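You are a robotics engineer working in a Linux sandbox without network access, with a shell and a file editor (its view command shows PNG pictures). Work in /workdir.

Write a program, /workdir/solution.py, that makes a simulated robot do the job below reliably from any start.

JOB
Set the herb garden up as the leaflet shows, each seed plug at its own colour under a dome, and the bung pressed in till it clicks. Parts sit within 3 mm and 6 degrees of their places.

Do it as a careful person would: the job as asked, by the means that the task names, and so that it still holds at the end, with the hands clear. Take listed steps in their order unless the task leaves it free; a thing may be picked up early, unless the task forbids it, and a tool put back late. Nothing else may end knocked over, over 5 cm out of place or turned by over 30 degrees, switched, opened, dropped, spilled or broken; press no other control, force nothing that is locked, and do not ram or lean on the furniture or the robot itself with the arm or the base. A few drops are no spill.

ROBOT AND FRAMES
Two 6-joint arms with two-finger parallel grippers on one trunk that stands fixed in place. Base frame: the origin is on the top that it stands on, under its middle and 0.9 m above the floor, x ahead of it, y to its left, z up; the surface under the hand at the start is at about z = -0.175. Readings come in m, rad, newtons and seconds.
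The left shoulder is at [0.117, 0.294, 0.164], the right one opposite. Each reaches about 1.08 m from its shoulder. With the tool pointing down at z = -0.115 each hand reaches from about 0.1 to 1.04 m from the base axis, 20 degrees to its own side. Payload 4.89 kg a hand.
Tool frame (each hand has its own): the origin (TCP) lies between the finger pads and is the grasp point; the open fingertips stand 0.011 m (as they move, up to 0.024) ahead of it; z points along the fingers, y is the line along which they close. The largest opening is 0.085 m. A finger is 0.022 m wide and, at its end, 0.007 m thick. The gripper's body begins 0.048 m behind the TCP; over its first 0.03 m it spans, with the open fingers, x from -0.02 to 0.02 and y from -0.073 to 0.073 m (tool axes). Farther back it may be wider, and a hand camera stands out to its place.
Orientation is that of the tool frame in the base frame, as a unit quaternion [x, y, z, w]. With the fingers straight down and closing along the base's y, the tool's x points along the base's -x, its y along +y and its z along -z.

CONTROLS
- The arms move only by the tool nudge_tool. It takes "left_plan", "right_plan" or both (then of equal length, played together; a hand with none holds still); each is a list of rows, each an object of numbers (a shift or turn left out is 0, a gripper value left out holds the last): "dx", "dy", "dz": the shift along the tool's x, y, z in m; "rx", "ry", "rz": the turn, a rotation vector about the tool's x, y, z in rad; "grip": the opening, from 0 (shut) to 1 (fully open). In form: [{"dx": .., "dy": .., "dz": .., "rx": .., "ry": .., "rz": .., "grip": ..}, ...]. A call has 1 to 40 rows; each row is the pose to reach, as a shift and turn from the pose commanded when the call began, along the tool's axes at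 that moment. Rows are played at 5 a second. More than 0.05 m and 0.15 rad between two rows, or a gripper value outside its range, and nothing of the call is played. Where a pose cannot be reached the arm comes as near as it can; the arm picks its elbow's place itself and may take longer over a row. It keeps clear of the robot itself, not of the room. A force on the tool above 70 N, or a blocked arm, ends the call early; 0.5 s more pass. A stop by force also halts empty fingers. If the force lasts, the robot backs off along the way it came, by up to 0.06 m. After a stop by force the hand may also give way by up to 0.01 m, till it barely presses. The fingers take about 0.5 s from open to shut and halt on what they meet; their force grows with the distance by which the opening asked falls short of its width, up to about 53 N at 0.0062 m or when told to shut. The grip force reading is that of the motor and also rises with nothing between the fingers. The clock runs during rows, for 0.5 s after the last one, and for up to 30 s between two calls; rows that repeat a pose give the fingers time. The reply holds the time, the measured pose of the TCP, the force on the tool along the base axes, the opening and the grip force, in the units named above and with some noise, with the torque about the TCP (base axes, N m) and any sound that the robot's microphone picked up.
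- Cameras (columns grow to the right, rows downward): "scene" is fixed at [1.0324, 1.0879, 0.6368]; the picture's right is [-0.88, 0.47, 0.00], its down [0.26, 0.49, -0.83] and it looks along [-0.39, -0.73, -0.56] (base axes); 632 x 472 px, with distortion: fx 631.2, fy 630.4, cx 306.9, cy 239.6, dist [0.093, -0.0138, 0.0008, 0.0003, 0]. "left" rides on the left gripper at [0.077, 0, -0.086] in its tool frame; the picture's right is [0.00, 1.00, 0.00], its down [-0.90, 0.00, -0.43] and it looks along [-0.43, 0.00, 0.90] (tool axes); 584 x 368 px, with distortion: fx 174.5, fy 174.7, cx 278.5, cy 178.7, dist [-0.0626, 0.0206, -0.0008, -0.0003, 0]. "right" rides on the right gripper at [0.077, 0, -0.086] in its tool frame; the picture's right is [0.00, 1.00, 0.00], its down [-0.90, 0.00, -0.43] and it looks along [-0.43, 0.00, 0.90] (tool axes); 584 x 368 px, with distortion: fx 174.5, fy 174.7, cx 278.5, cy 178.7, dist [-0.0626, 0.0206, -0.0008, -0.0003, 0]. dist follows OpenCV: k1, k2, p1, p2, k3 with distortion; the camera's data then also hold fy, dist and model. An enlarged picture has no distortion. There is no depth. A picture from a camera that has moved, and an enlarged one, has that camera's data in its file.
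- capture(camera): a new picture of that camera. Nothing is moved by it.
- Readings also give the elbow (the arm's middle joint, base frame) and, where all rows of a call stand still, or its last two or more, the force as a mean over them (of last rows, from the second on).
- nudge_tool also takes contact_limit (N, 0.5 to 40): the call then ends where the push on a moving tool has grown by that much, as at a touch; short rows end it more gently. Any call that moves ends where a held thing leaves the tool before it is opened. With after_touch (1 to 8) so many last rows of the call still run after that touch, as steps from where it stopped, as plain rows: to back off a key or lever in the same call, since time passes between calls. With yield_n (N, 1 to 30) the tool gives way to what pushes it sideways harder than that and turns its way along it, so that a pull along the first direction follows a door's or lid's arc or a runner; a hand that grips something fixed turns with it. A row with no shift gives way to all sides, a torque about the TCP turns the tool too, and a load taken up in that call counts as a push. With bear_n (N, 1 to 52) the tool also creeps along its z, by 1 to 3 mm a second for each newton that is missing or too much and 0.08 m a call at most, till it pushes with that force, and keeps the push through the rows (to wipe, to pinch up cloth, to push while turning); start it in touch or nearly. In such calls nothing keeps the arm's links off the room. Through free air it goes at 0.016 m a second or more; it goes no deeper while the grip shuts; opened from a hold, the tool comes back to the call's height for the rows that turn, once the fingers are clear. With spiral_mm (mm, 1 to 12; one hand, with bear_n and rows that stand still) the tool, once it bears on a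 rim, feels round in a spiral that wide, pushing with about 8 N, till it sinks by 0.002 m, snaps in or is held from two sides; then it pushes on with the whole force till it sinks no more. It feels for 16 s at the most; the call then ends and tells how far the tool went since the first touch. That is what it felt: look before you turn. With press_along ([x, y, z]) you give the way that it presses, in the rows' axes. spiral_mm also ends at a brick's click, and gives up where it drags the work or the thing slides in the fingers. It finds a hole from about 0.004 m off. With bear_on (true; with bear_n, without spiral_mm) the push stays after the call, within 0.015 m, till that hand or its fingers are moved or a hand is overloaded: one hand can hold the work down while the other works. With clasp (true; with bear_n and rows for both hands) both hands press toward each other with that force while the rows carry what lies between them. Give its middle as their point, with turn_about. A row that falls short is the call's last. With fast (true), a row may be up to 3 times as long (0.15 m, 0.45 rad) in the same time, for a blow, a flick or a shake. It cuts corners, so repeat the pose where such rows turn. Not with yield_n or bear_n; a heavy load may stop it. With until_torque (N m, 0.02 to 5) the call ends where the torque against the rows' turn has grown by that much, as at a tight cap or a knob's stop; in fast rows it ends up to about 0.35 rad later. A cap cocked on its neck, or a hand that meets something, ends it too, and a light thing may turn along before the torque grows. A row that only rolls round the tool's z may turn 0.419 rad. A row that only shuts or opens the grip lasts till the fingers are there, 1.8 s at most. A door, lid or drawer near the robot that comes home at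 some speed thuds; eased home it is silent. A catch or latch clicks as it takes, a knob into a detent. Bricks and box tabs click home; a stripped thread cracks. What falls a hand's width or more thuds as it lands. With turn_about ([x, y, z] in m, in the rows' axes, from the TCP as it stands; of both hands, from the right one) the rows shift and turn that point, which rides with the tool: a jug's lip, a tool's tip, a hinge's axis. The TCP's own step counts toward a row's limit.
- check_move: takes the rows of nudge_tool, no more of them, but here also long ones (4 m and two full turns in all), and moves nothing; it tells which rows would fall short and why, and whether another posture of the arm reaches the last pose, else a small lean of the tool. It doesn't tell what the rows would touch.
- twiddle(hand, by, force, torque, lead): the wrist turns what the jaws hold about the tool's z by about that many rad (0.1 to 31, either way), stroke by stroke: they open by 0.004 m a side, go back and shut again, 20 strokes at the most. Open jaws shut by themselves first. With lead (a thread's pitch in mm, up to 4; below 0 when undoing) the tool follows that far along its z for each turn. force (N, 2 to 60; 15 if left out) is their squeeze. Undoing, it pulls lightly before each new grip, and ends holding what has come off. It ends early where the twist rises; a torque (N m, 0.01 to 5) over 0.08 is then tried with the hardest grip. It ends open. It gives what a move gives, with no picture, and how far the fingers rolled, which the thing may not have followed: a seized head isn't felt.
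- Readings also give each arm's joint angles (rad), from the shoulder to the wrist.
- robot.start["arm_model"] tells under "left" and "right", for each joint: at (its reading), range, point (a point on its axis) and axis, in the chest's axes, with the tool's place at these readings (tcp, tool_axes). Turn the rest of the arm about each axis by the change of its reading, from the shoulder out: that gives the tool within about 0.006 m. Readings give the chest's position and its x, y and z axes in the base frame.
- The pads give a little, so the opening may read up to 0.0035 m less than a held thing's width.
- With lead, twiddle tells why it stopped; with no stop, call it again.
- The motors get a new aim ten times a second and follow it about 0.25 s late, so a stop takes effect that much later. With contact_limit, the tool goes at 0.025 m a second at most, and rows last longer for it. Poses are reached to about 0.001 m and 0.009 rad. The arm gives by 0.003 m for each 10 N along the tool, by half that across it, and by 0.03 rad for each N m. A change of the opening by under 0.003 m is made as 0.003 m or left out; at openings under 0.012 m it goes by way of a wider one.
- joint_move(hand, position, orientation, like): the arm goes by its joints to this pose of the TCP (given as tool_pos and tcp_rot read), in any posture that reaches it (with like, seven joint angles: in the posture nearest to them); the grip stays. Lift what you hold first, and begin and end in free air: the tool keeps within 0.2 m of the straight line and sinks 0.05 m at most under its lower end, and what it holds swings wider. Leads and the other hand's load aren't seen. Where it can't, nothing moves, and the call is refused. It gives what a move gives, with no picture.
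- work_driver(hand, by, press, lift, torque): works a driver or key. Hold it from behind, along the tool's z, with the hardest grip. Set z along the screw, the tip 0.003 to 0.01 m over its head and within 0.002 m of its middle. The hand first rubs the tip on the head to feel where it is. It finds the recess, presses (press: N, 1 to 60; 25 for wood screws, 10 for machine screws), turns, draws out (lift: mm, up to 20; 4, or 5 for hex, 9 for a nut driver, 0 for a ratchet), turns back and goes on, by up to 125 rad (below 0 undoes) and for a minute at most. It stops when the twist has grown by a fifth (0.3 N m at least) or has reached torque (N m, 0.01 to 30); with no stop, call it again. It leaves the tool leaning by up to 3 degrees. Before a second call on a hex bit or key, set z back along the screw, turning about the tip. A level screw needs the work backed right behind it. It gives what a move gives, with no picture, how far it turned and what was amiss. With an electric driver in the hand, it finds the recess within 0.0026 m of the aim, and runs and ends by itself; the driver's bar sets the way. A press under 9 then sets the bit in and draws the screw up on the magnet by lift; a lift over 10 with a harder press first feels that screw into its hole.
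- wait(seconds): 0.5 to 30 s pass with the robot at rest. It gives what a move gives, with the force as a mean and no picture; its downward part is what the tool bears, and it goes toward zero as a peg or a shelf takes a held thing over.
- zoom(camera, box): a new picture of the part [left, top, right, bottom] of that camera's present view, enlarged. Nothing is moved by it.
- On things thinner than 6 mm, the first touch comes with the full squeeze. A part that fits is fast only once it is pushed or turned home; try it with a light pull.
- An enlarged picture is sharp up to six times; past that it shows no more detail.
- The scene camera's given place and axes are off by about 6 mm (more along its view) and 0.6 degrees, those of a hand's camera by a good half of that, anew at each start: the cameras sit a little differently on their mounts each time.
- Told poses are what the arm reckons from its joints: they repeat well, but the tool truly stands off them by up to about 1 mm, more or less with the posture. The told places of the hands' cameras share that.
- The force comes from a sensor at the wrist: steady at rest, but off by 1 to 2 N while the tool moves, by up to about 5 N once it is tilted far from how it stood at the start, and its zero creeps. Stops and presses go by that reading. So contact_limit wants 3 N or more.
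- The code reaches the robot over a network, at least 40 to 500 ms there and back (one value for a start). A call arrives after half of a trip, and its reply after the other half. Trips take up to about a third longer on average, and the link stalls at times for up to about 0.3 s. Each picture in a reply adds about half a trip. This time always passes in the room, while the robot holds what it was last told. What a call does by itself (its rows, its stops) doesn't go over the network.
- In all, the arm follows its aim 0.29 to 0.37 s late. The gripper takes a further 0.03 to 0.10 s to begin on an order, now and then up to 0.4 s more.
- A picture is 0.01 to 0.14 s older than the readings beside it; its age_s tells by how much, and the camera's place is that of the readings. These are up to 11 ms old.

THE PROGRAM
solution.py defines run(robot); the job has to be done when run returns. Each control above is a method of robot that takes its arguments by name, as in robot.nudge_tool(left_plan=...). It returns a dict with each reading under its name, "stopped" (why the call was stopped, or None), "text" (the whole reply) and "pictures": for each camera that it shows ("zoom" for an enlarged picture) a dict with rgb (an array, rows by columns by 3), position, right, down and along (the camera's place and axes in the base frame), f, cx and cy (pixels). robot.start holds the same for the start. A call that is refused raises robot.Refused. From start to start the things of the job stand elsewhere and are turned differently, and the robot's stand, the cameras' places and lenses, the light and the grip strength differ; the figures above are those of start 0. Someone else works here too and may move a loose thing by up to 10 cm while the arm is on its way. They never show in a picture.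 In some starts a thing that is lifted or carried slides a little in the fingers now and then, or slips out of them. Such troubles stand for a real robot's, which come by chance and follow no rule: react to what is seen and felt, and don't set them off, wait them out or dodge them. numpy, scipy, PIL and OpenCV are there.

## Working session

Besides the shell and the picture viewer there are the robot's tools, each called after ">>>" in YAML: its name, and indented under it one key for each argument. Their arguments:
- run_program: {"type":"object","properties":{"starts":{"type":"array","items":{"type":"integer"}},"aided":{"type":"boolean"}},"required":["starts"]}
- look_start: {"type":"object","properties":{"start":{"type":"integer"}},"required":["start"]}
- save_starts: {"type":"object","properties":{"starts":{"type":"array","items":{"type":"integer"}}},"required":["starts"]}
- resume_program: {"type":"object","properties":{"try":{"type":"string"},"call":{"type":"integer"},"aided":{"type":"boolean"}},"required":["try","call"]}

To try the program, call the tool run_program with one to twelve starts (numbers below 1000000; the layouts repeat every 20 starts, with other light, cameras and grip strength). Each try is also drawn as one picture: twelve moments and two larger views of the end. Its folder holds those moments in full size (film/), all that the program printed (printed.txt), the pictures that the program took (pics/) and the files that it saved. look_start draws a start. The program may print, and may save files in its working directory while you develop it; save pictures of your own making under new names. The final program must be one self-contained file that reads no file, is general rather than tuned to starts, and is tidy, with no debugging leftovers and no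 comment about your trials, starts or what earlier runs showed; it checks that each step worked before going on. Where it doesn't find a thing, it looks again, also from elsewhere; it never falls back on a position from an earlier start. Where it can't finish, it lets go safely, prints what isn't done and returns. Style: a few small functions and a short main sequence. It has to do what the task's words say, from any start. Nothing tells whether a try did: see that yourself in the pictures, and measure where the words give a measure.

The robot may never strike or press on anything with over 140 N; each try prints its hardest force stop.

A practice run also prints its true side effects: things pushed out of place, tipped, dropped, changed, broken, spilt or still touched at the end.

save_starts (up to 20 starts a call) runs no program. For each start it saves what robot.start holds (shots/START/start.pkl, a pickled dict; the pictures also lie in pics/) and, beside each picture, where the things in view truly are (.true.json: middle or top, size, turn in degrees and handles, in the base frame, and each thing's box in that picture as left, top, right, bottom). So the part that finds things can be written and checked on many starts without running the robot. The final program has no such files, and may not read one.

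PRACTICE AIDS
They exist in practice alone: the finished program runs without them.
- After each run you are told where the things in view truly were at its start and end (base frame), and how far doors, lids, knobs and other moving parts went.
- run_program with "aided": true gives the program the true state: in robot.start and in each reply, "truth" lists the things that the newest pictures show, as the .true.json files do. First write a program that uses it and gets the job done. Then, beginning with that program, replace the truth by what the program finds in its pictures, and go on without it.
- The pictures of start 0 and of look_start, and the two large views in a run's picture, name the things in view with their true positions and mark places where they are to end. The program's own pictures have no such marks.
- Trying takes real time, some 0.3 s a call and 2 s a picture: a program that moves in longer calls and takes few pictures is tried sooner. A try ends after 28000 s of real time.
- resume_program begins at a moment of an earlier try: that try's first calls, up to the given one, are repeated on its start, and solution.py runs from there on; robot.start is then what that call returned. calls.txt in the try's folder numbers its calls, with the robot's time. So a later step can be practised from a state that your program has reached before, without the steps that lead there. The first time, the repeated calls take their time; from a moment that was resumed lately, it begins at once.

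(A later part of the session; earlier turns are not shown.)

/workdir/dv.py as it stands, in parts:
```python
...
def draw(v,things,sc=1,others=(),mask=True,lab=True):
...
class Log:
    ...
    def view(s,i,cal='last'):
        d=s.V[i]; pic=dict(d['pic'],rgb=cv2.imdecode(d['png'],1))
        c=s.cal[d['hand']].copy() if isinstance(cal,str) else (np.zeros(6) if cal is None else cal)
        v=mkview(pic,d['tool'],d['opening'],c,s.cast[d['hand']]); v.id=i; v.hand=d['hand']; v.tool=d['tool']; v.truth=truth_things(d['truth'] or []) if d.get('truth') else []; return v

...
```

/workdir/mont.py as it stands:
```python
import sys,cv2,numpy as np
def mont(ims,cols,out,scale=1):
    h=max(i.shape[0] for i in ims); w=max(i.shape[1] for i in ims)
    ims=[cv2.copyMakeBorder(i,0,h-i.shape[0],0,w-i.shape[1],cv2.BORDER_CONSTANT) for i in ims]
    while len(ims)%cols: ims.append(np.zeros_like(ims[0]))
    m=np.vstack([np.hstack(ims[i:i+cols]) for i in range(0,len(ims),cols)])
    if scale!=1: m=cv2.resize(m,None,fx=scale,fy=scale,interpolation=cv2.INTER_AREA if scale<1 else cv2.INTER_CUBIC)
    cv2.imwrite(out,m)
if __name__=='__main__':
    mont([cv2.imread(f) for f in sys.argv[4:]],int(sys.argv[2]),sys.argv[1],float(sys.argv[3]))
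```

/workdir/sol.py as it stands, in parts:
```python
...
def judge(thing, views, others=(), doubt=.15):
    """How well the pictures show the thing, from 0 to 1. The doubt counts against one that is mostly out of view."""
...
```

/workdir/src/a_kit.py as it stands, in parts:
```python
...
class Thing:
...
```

View /workdir/v/a.png

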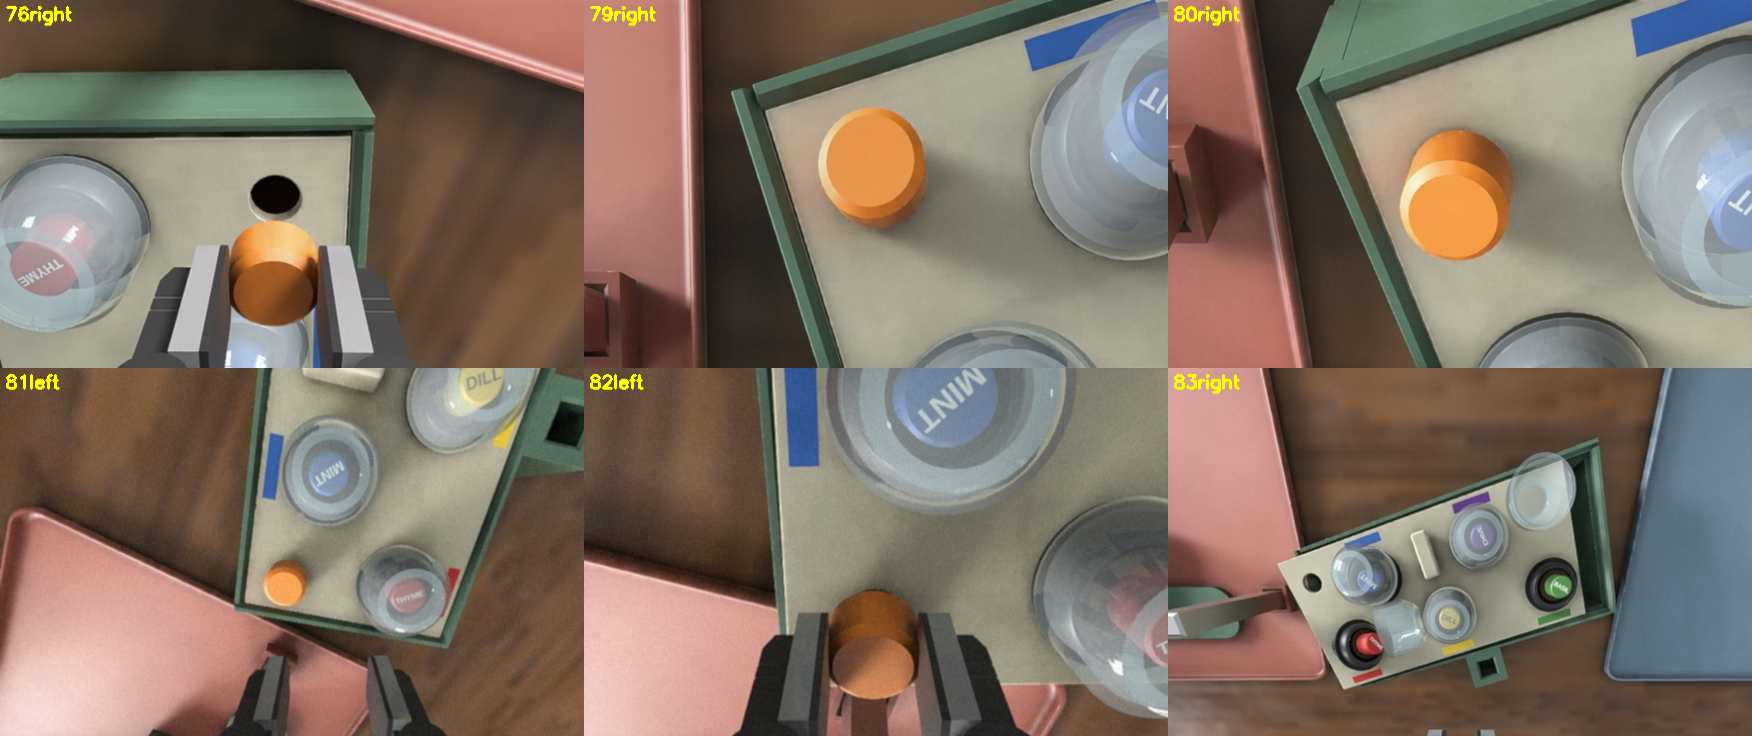

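```bash
cd /workdir && for r in runs/0[23][0-9]_*; do if [ -f $r/dev.txt ]; then echo -n "$(basename $r): "; sed -n '/== bung/,/== post/p' $r/dev.txt | awk '/contact_limit=5/{p=1} p{print} /eased/{if(p)exit}' | grep '#' | sed -E 's/.*\[[-0-9.]+ [-0-9.]+ ([-0-9.]+)\] F \[[-0-9.]+ [-0-9.]+ ([-0-9.]+)\].*(snap)?/\1@\2/' | head -12 | tr '\n' ' '; echo; fi; done 2>/dev/null | cut -c1-170; grep -n "bung" src/a_kit.py
```

```text
020_start11: 
020_start17: -67.8@-1.2 -67.8@2.0 -68.2@10.1 -68.2@15.6 -68.4@21.0 -68.6@30.5 -73.2@27.9 -73.2@8.6 -73.2@2.4 
021_start10: 
021_start11: 
021_start16: 
021_start6: 
021_start8: 
021_start9: 
022_start31: 105.0@-0.2 105.0@3.4 104.8@10.6 103.8@15.9 102.4@23.1 100.1@24.4 100.1@5.2 100.1@3.0 
022_start32: -70.9@-0.9 -70.9@2.7 -71.1@8.4 -72.2@14.8 -74.4@17.9 -76.3@25.5 -76.3@8.5 -76.3@2.1 
022_start33: -69.7@0.7 -69.7@5.6 -69.9@9.7 -71.1@15.2 -73.4@17.6 -73.6@6.3 -73.6@4.3 
022_start34: -72.1@-0.7 -72.1@2.3 -72.1@10.1 -72.8@16.0 -73.7@21.2 -76.7@22.4 -76.7@6.2 -76.7@3.4 
023_start26: -68.1@-0.4 -68.1@2.5 -68.7@11.1 -69.2@16.9 -70.1@22.0 -71.1@26.5 -74.3@30.3 -74.3@8.5 -74.3@2.3 
023_start28: -67.5@0.2 -67.5@5.1 -67.9@8.5 -68.3@16.7 -68.3@26.2 -68.4@31.3 -68.4@37.7 -73.6@34.7 -73.6@10.2 -73.6@4.6 
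023_start29: -68.6@0.7 -68.6@5.1 -68.7@11.3 -68.9@17.7 -72.8@16.5 -72.8@6.5 -72.9@2.7 
023_start51: 103.1@0.4 103.1@3.5 102.7@12.1 102.2@16.4 99.8@19.3 98.5@28.5 98.4@7.7 98.4@3.2 
024_start30: -68.0@0.4 -68.0@4.4 -68.0@12.2 -68.1@19.2 -68.1@24.0 -73.7@20.9 -73.7@7.1 -73.7@2.7 
024_start35: -67.7@0.2 -67.7@4.1 -68.4@10.7 -68.8@14.7 -71.4@18.5 -72.0@4.4 -72.0@3.5 
024_start36: -70.0@0.4 -69.9@4.7 -70.4@10.8 -70.5@16.2 -70.5@24.0 -72.9@27.1 -75.7@30.8 -75.7@10.3 -75.6@3.6 
024_start71: 103.7@-1.3 103.7@2.3 103.3@9.5 102.2@15.4 99.6@16.8 99.3@3.1 99.3@0.7 
025_start23: -69.4@0.5 -69.1@4.9 -69.2@8.6 -70.5@15.2 -72.6@19.5 -74.1@25.1 -74.1@9.4 -74.2@3.7 
025_start38: -68.9@-0.1 -68.9@5.1 -68.9@11.6 -69.0@16.7 -69.0@26.7 -74.2@19.7 -74.2@4.7 -74.1@3.9 
025_start39: 
025_start56: -72.2@0.1 -72.2@3.0 -72.9@11.3 -73.7@15.9 -76.9@17.4 -76.9@5.7 -76.9@1.7 
029_start1023: -68.8@-0.8 -68.8@4.0 -68.8@8.7 -68.9@15.8 -68.9@22.9 -73.8@20.3 -73.8@8.2 -73.8@2.3 
029_start1043: -71.3@0.7 -71.3@3.5 -71.6@10.9 -72.8@15.1 -74.8@18.2 -76.2@27.7 -76.2@9.8 -76.2@4.7 
029_start1055: -67.9@0.5 -67.9@2.7 -68.0@10.4 -68.0@17.1 -68.1@23.4 -68.1@31.2 -68.2@38.3 -68.3@45.5 -74.0@39.5 -74.0@13.5 -74.0@8.5 
029_start39: -71.5@-0.1 -71.5@4.9 -71.9@9.2 -72.9@14.2 -75.9@16.4 -75.9@3.9 -75.9@1.9 
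030_start20: -69.3@0.3 -69.3@4.4 -69.4@9.9 -69.4@16.2 -69.4@24.6 -69.5@29.0 -75.1@26.2 -75.0@10.6 -75.0@5.2 
030_start21: -69.8@-0.6 -69.8@2.8 -70.0@9.3 -71.3@14.6 -72.9@17.9 -75.1@24.3 -75.0@7.8 -75.0@4.4 
030_start22: -68.5@0.2 -68.5@4.8 -68.8@8.2 -69.4@15.5 -70.1@20.5 -72.2@25.0 -74.4@33.0 -74.4@11.3 -74.4@5.9 
030_start24: -68.8@-1.1 -68.8@2.3 -69.1@10.9 -69.8@14.7 -70.5@20.1 -73.9@21.9 -73.9@6.4 -73.9@2.7 
031_start25: -68.0@-0.1 -68.0@2.7 -68.5@11.1 -68.5@16.4 -68.5@24.9 -70.8@27.0 -73.6@31.5 -73.6@9.3 -73.6@2.7 
031_start27: -70.2@-0.3 -70.2@3.5 -70.7@11.8 -71.7@17.5 -71.9@23.9 -74.2@24.8 -75.9@32.6 -75.9@7.2 -75.9@2.5 
031_start37: -68.5@-0.1 -68.5@2.7 -68.9@11.0 -69.6@15.9 -70.6@20.5 -73.5@24.2 -73.5@8.0 -73.5@3.0 
031_start91: 104.5@0.1 104.5@5.6 104.2@9.6 103.8@15.5 102.9@21.1 100.7@27.3 98.9@33.2 98.9@10.9 98.9@2.4 
032_start111: 
032_start48: 
032_start54: -70.2@1.3 -70.2@5.6 -70.2@11.7 -70.2@18.5 -70.3@25.6 -75.4@18.9 -75.4@7.5 -75.4@4.1 
032_start76: -72.0@-0.2 -72.0@2.8 -72.6@10.9 -73.4@15.0 -76.2@16.9 -76.5@4.6 -76.5@3.0 
033_start111: 104.1@-1.1 103.9@2.9 103.5@9.6 103.4@17.8 103.4@25.8 101.6@25.7 98.0@30.3 98.0@4.9 98.0@0.3 
033_start41: -70.0@-0.3 -70.0@2.6 -70.5@10.4 -71.1@14.1 -72.4@21.4 -75.5@21.7 -75.5@8.0 -75.5@4.1 
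033_start48: -69.3@-1.3 -69.3@2.4 -69.5@9.3 -69.7@16.1 -69.8@22.7 -69.8@32.4 -72.4@31.1 -75.0@35.5 -75.0@9.5 -74.8@1.6 
033_start67: -70.2@0.1 -70.2@5.5 -70.7@8.3 -71.4@15.5 -72.8@22.3 -75.8@24.8 -76.0@6.7 -76.0@2.7 
034_start140: -71.0@1.8 -71.1@3.7 -71.3@12.1 -72.6@16.3 -74.9@19.7 -76.3@27.8 -76.2@10.8 -76.2@5.0 
034_start142: -69.0@0.9 -69.0@4.5 -69.0@11.2 -69.1@17.5 -69.2@25.0 -74.8@19.9 -74.8@8.8 -74.8@2.9 
034_start143: -68.4@-1.5 -68.4@2.8 -68.9@7.2 -68.9@15.6 -69.0@22.4 -69.0@28.4 -69.1@37.1 -74.5@49.1 -74.2@-1.5 -74.5@-0.9 
034_start145: -69.4@-1.1 -69.3@1.5 -69.7@9.8 -69.7@14.6 -69.8@23.8 -69.8@30.1 -72.7@30.4 -75.8@35.9 -75.8@12.1 -75.5@2.3 
035_start164: -69.0@0.5 -69.0@5.3 -69.2@8.6 -70.3@15.7 -71.2@22.2 -72.8@25.8 -75.0@31.5 -74.9@11.3 -74.9@5.8 
035_start166: -68.7@-0.7 -68.7@2.5 -69.4@10.3 -69.6@16.6 -69.6@23.2 -71.7@22.6 -74.7@31.0 -74.7@7.7 -74.7@3.3 
035_start169: -68.7@-0.2 -68.7@2.6 -69.2@10.7 -70.5@14.0 -73.4@17.6 -73.4@3.8 -73.3@2.0 
035_start170: -69.5@-0.8 -69.5@2.3 -69.9@11.9 -70.3@15.7 -71.9@19.2 -74.0@25.3 -74.0@6.4 -74.0@-0.3 
036_start5212: -71.0@-0.5 -71.0@3.0 -71.2@9.5 -71.2@17.8 -71.3@22.7 -71.3@30.8 -71.4@37.3 -76.7@34.7 -76.6@10.6 -76.5@2.6 
036_start5213: -68.4@-0.7 -68.4@2.3 -68.9@10.2 -69.6@14.0 -72.4@18.4 -73.0@4.6 -73.0@0.0 
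036_start5215: -70.7@0.6 -70.7@5.1 -71.0@10.3 -72.1@15.1 -74.2@18.5 -76.0@26.0 -75.9@9.8 -75.9@4.6 
036_start5217: -66.6@1.1 -66.6@4.8 -66.7@12.7 -66.7@18.9 -66.7@25.8 -66.7@31.8 -67.2@37.4 -68.4@45.4 -68.5@51.7 -70.4@13.0 -70.3@5.9 -70.4@0.9 
1:"""Sets up the herb garden: pump, deck, net cups, seed plugs, domes, bung, post and lamp.
90:KIT = ('pump', 'deck', *['cup'] * 5, *SEEDS, *['dome'] * 5, 'bung', 'post', 'lamp')
202:    'bung': Shape(cone('orange', 7.4, 7.4, 0, 6), cone('orange', 11, 11, 6, 19.5), cone('orange', 11, 9.1, 19.5, 22.3)),
```

```bash
cd /workdir && cat > t40.py <<'E'
from dv import *
import sys
L=Log(sys.argv[1]); ims=[]
for f in L.fits:
    if f['who']=='track' and f['views'][0] in map(int,sys.argv[2:]):
        v=L.view(f['views'][0]); others=[Thing(k,p) for k,p in f['others']]
        for key in ('first','pose'):
            t=Thing('deck',f[key]); t.score=judge(t,[v],others)
            ims.append(draw(v,[t],1.6,others))
cv2.imwrite('v/a.png',np.vstack([np.hstack(ims[i:i+2]) for i in range(0,len(ims),2)]))
E
python3 t40.py 036_start5217 75 76; grep "track deck" runs/036_start5217/dev.txt | head -42 | tail -16
```

```text
  fit track deck [69] (555.0 149.7 -112.3) y-73 t0.0 s0.56/0.86 moved [-1.1 -0.8 0.0] [0.0 0.0 -0.0] 
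  fit track deck [70] (555.4 149.9 -112.3) y-73 t0.0 s0.61/0.77 moved [0.4 0.2 0.0] [0.0 0.0 0.0] 
  fit track deck [72] (555.6 149.9 -112.3) y-72 t0.0 s0.63/0.82 moved [0.2 -0.1 0.0] [0.0 0.0 0.3] 
  fit track deck [73] (555.8 150.0 -112.3) y-73 t0.0 s0.75/0.89 moved [0.3 0.1 0.0] [0.0 0.0 -0.3] 
  fit track deck [75] (554.9 151.7 -112.3) y-72 t0.0 s0.34/0.45 moved [-1.0 1.7 0.0] [0.0 0.0 0.3] 
  fit track deck [76] (554.8 151.9 -112.3) y-72 t0.0 s0.38/0.51 moved [-0.1 0.2 0.0] [0.0 0.0 -0.0] 
  fit track deck [82] (554.9 146.4 -112.3) y-72 t0.0 s0.17/0.25 moved [0.1 -5.5 0.0] [0.0 0.0 0.4] 
  fit track deck [84] (560.8 127.0 -112.3) y-72 t0.0 s0.51/0.71 moved [1.3 -3.7 0.0] [0.0 0.0 0.5] 
  fit track deck [85] (560.9 126.9 -112.3) y-72 t0.0 s0.38/0.52 moved [0.1 -0.1 0.0] [0.0 0.0 0.0] 
  fit track deck [87] (560.9 126.3 -112.3) y-73 t0.0 s0.37/0.52 moved [1.2 -4.4 0.0] [0.0 0.0 -0.1] 
  fit track deck [88] (561.4 127.0 -112.3) y-73 t0.0 s0.43/0.59 moved [0.6 0.7 0.0] [0.0 0.0 0.1] 
  fit track deck [100] (561.0 127.1 -112.3) y-72 t0.0 s0.46/0.63 moved [-0.4 0.1 0.0] [0.0 0.0 0.8] 
  fit track deck [102] (562.0 126.2 -112.3) y-72 t0.0 s0.52/0.75 moved [1.8 -3.3 0.0] [0.0 0.0 0.3] 
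  fit track deck [103] (561.7 126.4 -112.3) y-72 t0.0 s0.50/0.68 moved [-0.3 0.2 0.0] [0.0 0.0 0.0] 
  fit track deck [104] (561.7 124.5 -112.3) y-73 t0.0 s0.40/0.54 moved [0.0 -1.9 0.0] [0.0 0.0 -0.4] 
  fit track deck [106] (563.0 125.9 -112.3) y-72 t0.0 s0.49/0.61 moved [1.2 1.4 0.0] [0.0 0.0 0.2] 
```

View /workdir/v/a.png

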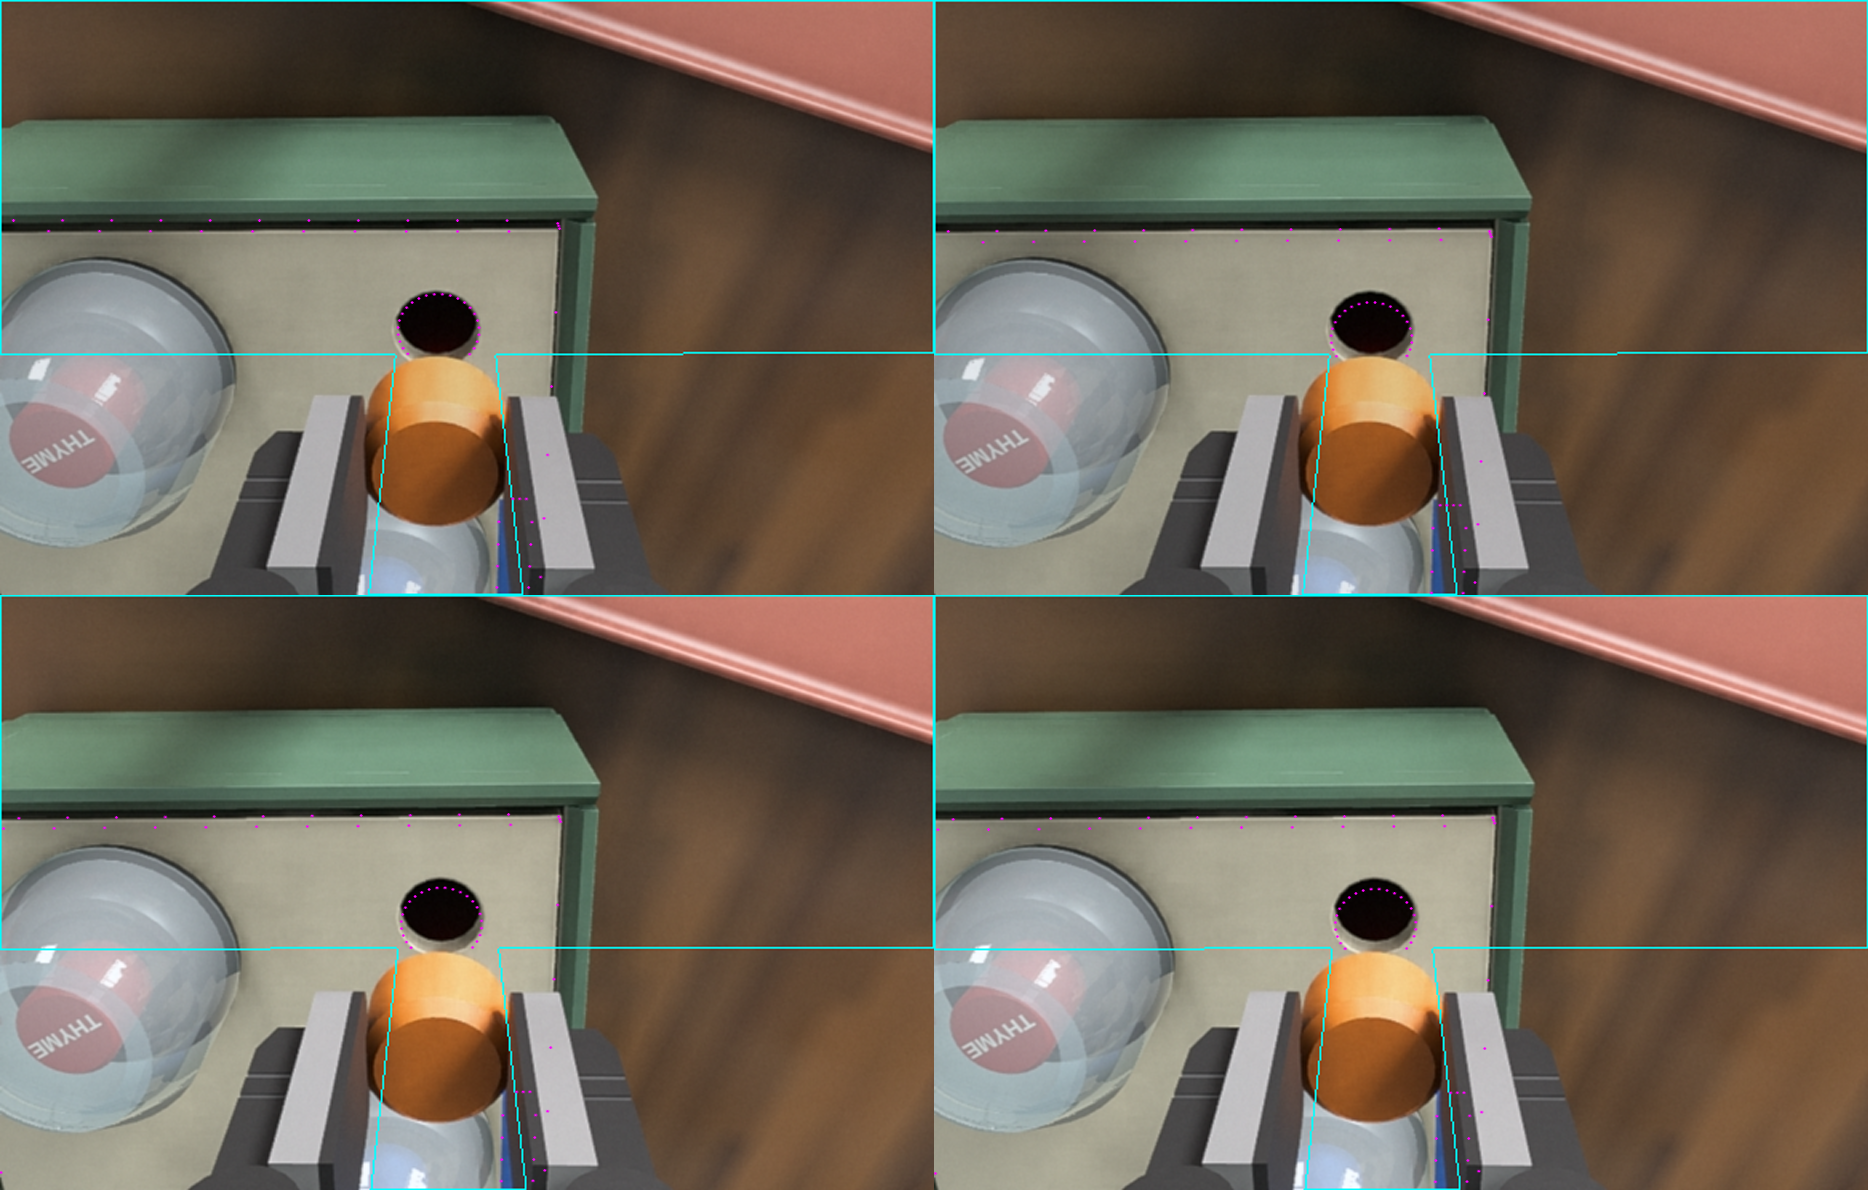

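```bash
cd /workdir && sed -n 85,235p src/a_kit.py
```

```text
    'blue': (219, 11, .45, 1, .4, 1), 'pale': (0, 360, 0, .3, .3, 1),
    'any': (0, 360, 0, 1, 0, 1),
}
SAGE = np.array([.88, 1.15, .97])    # the tank's red, green and blue in neutral light
SEEDS = ('green', 'yellow', 'red', 'purple', 'blue')
KIT = ('pump', 'deck', *['cup'] * 5, *SEEDS, *['dome'] * 5, 'bung', 'post', 'lamp')


def block(colour, width, depth, z0, z1, x=0, y=0, corner=0, wall=0):
    """An upright prism: a rectangle grown by a radius that may change from z0 to z1."""
    return [x, y, width / 2 - corner, depth / 2 - corner, corner, corner, z0, z1, wall], colour


def cone(colour, r0, r1, z0, z1, x=0, y=0, wall=0):
    return [x, y, 0, 0, r0, r1, z0, z1, wall], colour


def outline(x, y, half_x, half_y, radius, z):
    """Points with tangents round a rounded rectangle."""
    rows = []
    for k, (out, half) in enumerate([(half_x, half_y), (half_y, half_x)] * 2):
        normal, along = np.exp(.5j * PI * k), np.exp(.5j * PI * (k + 1))
        count = int(np.clip(half / (5 * MM), 4, 14))
        for s in np.linspace(-half, half, count + 2)[1:-1] if half else ():
            rows.append((normal * (out + radius) + along * s, along))
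        count = 4 if half_x or radius < 6 * MM else 8
        for a in np.exp(.5j * PI * (np.arange(count) + .5) / count) if radius > 0 else ():
            rows.append((normal * (out + radius * a) + along * half, along * a))
    return np.array([[x + p.real, y + p.imag, z, t.real, t.imag, 0] for p, t in rows])


def line(start, end, pitch):
    start, end = np.array(start), np.array(end)
    length = np.linalg.norm(end - start)
    steps = np.linspace(0, 1, int(np.clip(length / pitch, 3, 16)) + 2)[1:-1, None]
    return np.hstack([start + steps * (end - start), 0 * steps + (end - start) / length])


class Shape:
    """A part as a list of prisms. Flat ones are marks and holes."""

    def __init__(self, *pieces, turns=0):
        self.prisms = np.array([piece[0] for piece in pieces], float) * MM
        self.colours = [list(COLOURS).index(piece[1]) for piece in pieces]
        self.solids = self.prisms[self.prisms[:, 7] > self.prisms[:, 6]]
        self.turns = turns      # ways round in which it looks the same; 0 for a round part
        self.rims = np.vstack([self.tinted(rim, k) for k, p in enumerate(self.prisms) for rim in self.edges_of(*p)])
        self.rims = self.rims[np.unique(self.rims[:, :3].round(5), axis=0, return_index=True)[1]]
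        self.crown = np.array([carry(spin(k), (.7 * self.prisms[-1, 5], 0, self.prisms[-1, 7])) for k in range(6)])
        self.radius = np.hypot(*self.rims[:, :2].T).max()
        self.pitch = np.clip(self.radius / 12, 2 * MM, 10 * MM)
        self.middle = (self.rims[:, :3].min(0) + self.rims[:, :3].max(0)) / 2
        self.span = np.linalg.norm(self.rims[:, :3] - self.middle, axis=1).max()

    @staticmethod
    def edges_of(x, y, half_x, half_y, r0, r1, z0, z1, _):
        yield outline(x, y, half_x, half_y, r0, z0)
        yield outline(x, y, half_x, half_y, r1, z1)
        for a, b in product((x - half_x, x + half_x), (y - half_y, y + half_y)) if z1 > z0 and not r0 else ():
            yield line((a, b, z0), (a, b, z1), 8 * MM)

    def tinted(self, edge, prism):
        return np.c_[edge, np.full(len(edge), self.colours[prism])]

    def edges(self, eye):
        """Rows of point, tangent and colour: the rims, and the flanks of round pieces as the eye sees them."""
        rows = [self.rims]
        for k, (x, y, half_x, _, r0, r1, z0, z1, _) in enumerate(self.prisms):
            if half_x or z1 - z0 < 5 * MM:
                continue
            sight = complex(eye[0] - x, eye[1] - y)
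            cosine = (r0 + (r1 - r0) * (eye[2] - z0) / (z1 - z0)) / max(abs(sight), 1e-6)
            for side in (-1, 1) if abs(cosine) < 1 else ():
                u = sight / abs(sight) * np.exp(1j * side * np.arccos(cosine))
                rows.append(self.tinted(line((x + r0 * u.real, y + r0 * u.imag, z0),
                                             (x + r1 * u.real, y + r1 * u.imag, z1), 3 * MM), k))
        return np.vstack(rows)

    def distance(self, points):
        """From each point to the solid; below zero inside it."""
        x, y, half_x, half_y, r0, r1, z0, z1, wall = self.solids.T
        px, py, pz = (points[..., k, None] for k in range(3))
        dx, dy = abs(px - x) - half_x, abs(py - y) - half_y
        side = np.hypot(np.maximum(dx, 0), np.maximum(dy, 0)) + np.minimum(np.maximum(dx, dy), 0)
        side -= r0 + (r1 - r0) * np.clip((pz - z0) / (z1 - z0), 0, 1)
        side = np.where(wall > 0, abs(side + wall / 2) - wall / 2, side)
        end = np.maximum(z0 - pz, pz - z1)
        return (np.hypot(np.maximum(side, 0), np.maximum(end, 0)) + np.minimum(np.maximum(side, end), 0)).min(-1)


HOLES = [(-92, 24), (0, 24), (92, 24), (-46, -26), (46, -26)]
MARKS = [(x, 54 * np.sign(y)) for x, y in HOLES]
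BUNG_HOLE, CRADLE, SOCKET = (100, -38), (-60, 0), (0, 83)
SLOPE = frame(turn=(1.035, 0, 0))   # of the leaflet on its stand

SHAPES = {
    'tank': Shape(block('sage', 252, 132, 0, 70, wall=2), block('sage', 241.6, 121.6, 67, 67),
                  block('sage', 234, 114, 62, 62), block('sage', 34, 34, 0, 70, *SOCKET, wall=7.15),
                  block('sage', 19.3, 19.3, 70, 70, *SOCKET), block('cream', 42, 42, 13, 22, *CRADLE, wall=2),
                  block('cream', 33.4, 33.4, 20.6, 20.6, *CRADLE), turns=1),
    'deck': Shape(block('cream', 240, 120, 0, 6), block('cream', 11, 33, 6, 25.5, 0, -29),
                  cone('cream', 7.7, 7.7, 6, 6, *BUNG_HOLE), *[cone('cream', 16.5, 16.5, 6, 6, *h) for h in HOLES],
                  *[block('cream', 30, 7, 6, 6, *m) for m in MARKS], turns=1),
    'lamp': Shape(block('sage', 30, 30, 0, 20.5), block('sage', 30, 30, 20.5, 26),
                  block('sage', 21.5, 69, 9, 25, 0, -49.5), block('sage', 16.4, 16.4, 0, 0),
                  block('cream', 150, 40, 0, 0, 0, -72), block('sage', 170, 55, 0, 9, 0, -72, corner=20.5), turns=1),
    'post': Shape(block('any', 16, 16, 0, 142.7), block('pale', 11.8, 11.8, 145.5, 145.5), turns=4),
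    'leaflet': Shape(block('pale', 420, 300, -1, 0, 0, 156), turns=1),
    'lee': Shape(block('any', 480, 400, -10, 25, 0, 200), turns=1),     # the ground that the leaflet hides
    'obstacle': Shape(cone('any', 60, 60, -400, 0)),                    # something unseen that a hand has met
    'pump': Shape(cone('dark', 14.7, 16, 0, 2), cone('dark', 16, 16, 2, 32), cone('dark', 16, 13, 32, 36),
                  *[cone('dark', 16.1, 16.1, z, z) for z in (12.3, 16.4, 20.5)], cone('teal', 4, 4, 36, 43)),
    'cup': Shape(cone('dark', 12.5, 15, 0, 31), cone('dark', 22.4, 22.4, 31.5, 32.5),
                 cone('dark', 18.7, 18.7, 32.5, 38.5), cone('dark', 18.7, 16.9, 38.5, 41.3),
                 cone('black', 14.6, 14.6, 41.3, 41.3)),
    'dome': Shape(cone('pale', 22.3, 22.3, 0, 19), cone('pale', 22.3, 15.9, 19, 32.3),
                  cone('pale', 11.8, 11.8, 32.3, 32.3)),
    'bung': Shape(cone('orange', 7.4, 7.4, 0, 6), cone('orange', 11, 11, 6, 19.5), cone('orange', 11, 9.1, 19.5, 22.3)),
    **{seed: Shape(cone('dark', 9.7, 12.3, 0, 36), cone(seed, 8.5, 8.5, 36, 53.1), cone(seed, 8.5, 7.6, 53.1, 54.4))
       for seed in SEEDS},
}


@dataclass(eq=False)
class Thing:
    kind: str
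    pose: np.ndarray
    score: float = 0
    sought: bool = False    # whether it has been searched for with its tilt left free

    @property
    def shape(self):
        return SHAPES[self.kind]

    @property
    def middle(self):
        return carry(self.pose, self.shape.middle)

    @property
    def tilt(self):
        return np.arccos(np.clip(self.pose[2, 2], -1, 1))

    @property
    def is_distinct(self):
        """Whether it was seen clearly enough to count. Straight edges of any kind are easily taken for a post."""
        return self.score > (.5 if self.kind == 'post' else .33)

    def points(self):
        return carry(self.pose, self.shape.rims[:, :3])

    def distance(self, points):
```

```bash
cd /workdir && sed -n '/^def fit/,/^def all_round/p' src/b_sight.py | head -110; grep -n "^SEATED\|^PLACED\|^LOOSE\|^IN_HAND\|^STANDING\|^LYING\|^FALLEN" src/*.py; sed -n 58,90p dv.py
```

```text
def fit(thing, views, widths, freedom, others=(), pivot=None, camera=None):
    """Moves the thing onto its edges, which are sought within ever smaller widths (mm).

    Freedom holds its likely errors about the pivot. A camera's correction, if given, is fitted along with it.
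    """
    first = thing.pose
    pivot = frame(first[:3, 3]) if pivot is None else pivot
    scale = np.r_[freedom, [] if camera is None else MOUNTING]
    scale[5] *= thing.shape.turns > 0 or abs(first[2, 2]) < .9
    state = np.r_[np.zeros(8), [] if camera is None else camera / MOUNTING]

    def apply(change):
        size = np.diag(1 + change[6] * np.array([1, 1, 1, 0]) - (0, change[7], 0, 0))
        thing.pose = pivot @ frame(change[:3], change[3:6]) @ size @ inverse(pivot) @ first
        if camera is not None:
            camera[:] = change[8:]

    def misfit(state):
        apply(state * scale)
        return np.concatenate([((view.project(carry(thing.pose, points)) - pixels) * normals).sum(1)
                               for view, (points, pixels, normals, _) in zip(views, pairs)])

    for width in widths:
        pairs = [view.match(thing, width * MM, others) for view in views]
        strength = np.concatenate([pair[3] for pair in pairs])
        slack = np.concatenate([np.full(len(pair[3]), max(.6, .15 * width * MM / view.pixel(first[:3, 3])))
                                for view, pair in zip(views, pairs)])
        slopes = np.transpose([misfit(state + step) - misfit(state) for step in 1e-3 * np.eye(len(state))]) / 1e-3
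        for _ in range(5):
            error = misfit(state)
            weighted = slopes.T * strength / (slack ** 2 + error ** 2) / 4
            state = state - np.linalg.solve(weighted @ slopes + np.eye(len(state)), weighted @ error + state)
        apply(state * scale)
    thing.score = judge(thing, views, others)
    state[6:8] = 0
    apply(state * scale)
    return thing


def ground(centre, reach, step, height):
    """A square grid of points at one height."""
    x, y = np.meshgrid(*[np.arange(c - reach, c + reach + step / 2, step) for c in centre[:2]])
    return np.dstack([x, y, np.full(x.shape, height)])


def around(centre, reach):
    """The corners of a level square."""
    return ground(centre, reach, 2 * reach, centre[2]).reshape(-1, 3)


def table_height(views, guess):
    """The height at which the pictures agree best."""
    def agreement(height):
        grid = ground(np.mean([view.pose[:3, 3] for view in views], axis=0), .55, 5 * MM, height)
        total = count = 0
        for view in views:
            colour, seen = view.sample(cv2.GaussianBlur(view.image, (0, 0), 1), grid)
            detail = colour - cv2.GaussianBlur(colour, (0, 0), 2)
            total = total + detail / (np.linalg.norm(detail, axis=2, keepdims=True) + 2) * seen[..., None]
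            count = count + (np.linalg.norm(detail, axis=2) / (np.linalg.norm(detail, axis=2) + 2) * seen) ** 2
        return ((total ** 2).sum() - count.sum()) / count.sum()
    return max(guess + np.arange(-.2, .2, 5 * MM), key=agreement)


def patchiness(views, spot):
    """How much the colour varies round a spot on the table; it is low where there is no rim and no part."""
    samples = [view.sample(view.image, ground(spot, .03, .005, spot[2])) for view in views]
    return min((np.linalg.norm(colour.std((0, 1))) for colour, seen in samples if seen.all()), default=np.inf)


def colour_cast(views, tank):
    """A camera's gains for red, green and blue, judged by the better lit half of the tank's inside."""
    inside = carry(tank.pose, ground((0, 0), .05, .005, .06))
    colours = np.vstack([colour[seen] for colour, seen in (view.sample(view.raw, inside) for view in views)])
    gains = np.median(unit(colours[colours[:, 1] >= np.median(colours[:, 1])] / SAGE), axis=0)
    return np.clip(gains / gains.mean(), .75, 1.3)


def edge_map(views, grid, colour):
    """The grain of the level plane through the grid, beside one colour, as a mean over the pictures."""
    total, count = 0, .3 * np.sqrt(len(views))
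    for view in views:
        pixels = np.float32(view.project(grid))
        seen = view.read(pixels)[1]
        if seen.any():
            stretch = np.median(np.linalg.norm(np.gradient(pixels, axis=0), axis=2)[seen])
            image = cv2.GaussianBlur(view.image, (0, 0), stretch / 2)
            near = cv2.blur(np.float32(view.near[..., colour]), (int(2 * stretch) | 1,) * 2)
            plane = cv2.remap(image, pixels, None, cv2.INTER_LINEAR, borderMode=cv2.BORDER_REPLICATE)
            total = total + grain(plane, 12) * (cv2.remap(near, pixels, None, cv2.INTER_NEAREST) > .1) * seen
            count = count + seen
    return np.complex64(total / count * np.ones(grid.shape[:2]))


def correlate(field, offsets, tangents, weights=1):
    """For each cell of an edge map, the support for edges at these offsets from it."""
    cells, along = np.rint(offsets[:, :2]).astype(int), tangents[:, :2] @ (1, 1j)
    half = abs(cells).max(initial=0)
    kernel = np.zeros((2 * half + 1,) * 2, np.complex64)
    np.add.at(kernel, (cells[:, 1] + half, cells[:, 0] + half), -weights * np.exp(2j * np.angle(along)))
    return sum(cv2.filter2D(part(field).copy(), -1, part(kernel).copy(), borderType=cv2.BORDER_CONSTANT)
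               for part in (np.real, np.imag))


def peaks(scores, window, count):
    """The indices of the highest local maxima."""
    found = np.argwhere((scores == maximum_filter(scores, window, mode='wrap')) & (scores > .1))
    return found[np.argsort(-scores[tuple(found.T)])[:count]]


src/b_sight.py:6:STANDING = np.array([20 * MM, 20 * MM, 3 * MM, 0, 0, .2, 0, 0])
src/b_sight.py:7:LOOSE = np.array([20 * MM, 20 * MM, 3 * MM, 0, 0, .2, .02, 0])
src/b_sight.py:8:LYING = np.array([20 * MM, 20 * MM, .7 * MM, 0, 0, .2, .02, 0])
src/b_sight.py:9:FALLEN = np.array([20 * MM, 20 * MM, 20 * MM, .3, .3, .3, 0, 0])
src/b_sight.py:10:SEATED = np.array([4 * MM, 4 * MM, 0, 0, 0, .02, 0, 0])
src/b_sight.py:11:PLACED = np.array([2 * MM, 2 * MM, 2 * MM, .03, .03, .03, .01, 0])
src/b_sight.py:12:IN_HAND = np.array([1.5 * MM, .5 * MM, 3 * MM, .01, .06, .01, .03, .1])
    for w in widths:
        SHAPES[kind]=mk(p); M=[]
        for n,(pose,it) in enumerate(zip(poses,items)):
            t=Thing(kind,pose)
            for v in it[1]:
                pts,px,nr,wt=v.match(t,w*MM,it[2] if len(it)>2 else ())
                if not len(pts): continue
                eye=carry(inverse(pose),v.pose[:3,3]); rows=t.shape.edges(eye)[:,:3]
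                idx=np.linalg.norm(pts[:,None]-rows,axis=2).argmin(1); M.append((n,v,eye,idx,px,nr,np.sqrt(wt),rows))
        # linearise the shape
        D=[]
        for j in range(len(p)):
            q=p.copy(); q[j]+=1e-3; sh=mk(q); d=[]
            for m in M:
                r=sh.edges(m[2])[:,:3]; near=np.linalg.norm(m[7][m[3]][:,None]-r,axis=2).argmin(1); e=(r[near]-m[7][m[3]])/1e-3; e[np.linalg.norm(e,axis=1)>.02]=0; d.append(e)
            D.append(d)
        def mv(x,n):
            u=np.zeros(6); u[free]=x[len(p)+n*len(free):][:len(free)]; return poses[n]@frame(u[:3]*MM,u[3:]*.01)
        def res(x):
            out=[]
            for i,(n,v,eye,idx,px,nr,wt,rows) in enumerate(M):
                P=rows[idx]+sum(D[j][i]*x[j] for j in range(len(p))); out.append(((v.project(carry(mv(x,n),P))-px)*nr).sum(1)*wt)
            return np.concatenate(out+[x*.05])
        r=least_squares(res,np.zeros(len(p)+len(items)*len(free)),loss='cauchy',f_scale=max(.6,.15*w*MM/items[0][1][0].pixel(poses[0][:3,3])),max_nfev=8)
        poses=[mv(r.x,n) for n in range(len(items))]; p=p+r.x[:len(p)]
    SHAPES[kind]=mk(p); print(kind,{k:round(float(x),2) for k,x in zip(keys,p)},'med res',np.median(abs(r.fun)).round(2))
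    return [Thing(kind,q,judge(Thing(kind,q),it[1])) for q,it in zip(poses,items)]
def crop(v,things,size=460,k=.7,on=None,show=True):
    U=v.project((on or things[0]).points()); c=(U.min(0)+U.max(0))/2; h=np.ptp(U,axis=0).max()*k
    sc=size/(2*h); im=draw(v,things if show else [],sc,mask=False,lab=False); im=cv2.copyMakeBorder(im,900,900,900,900,0)
    x,y=np.clip((c-h)*sc+900,0,None).astype(int); return im[y:y+size,x:x+size].copy()
```

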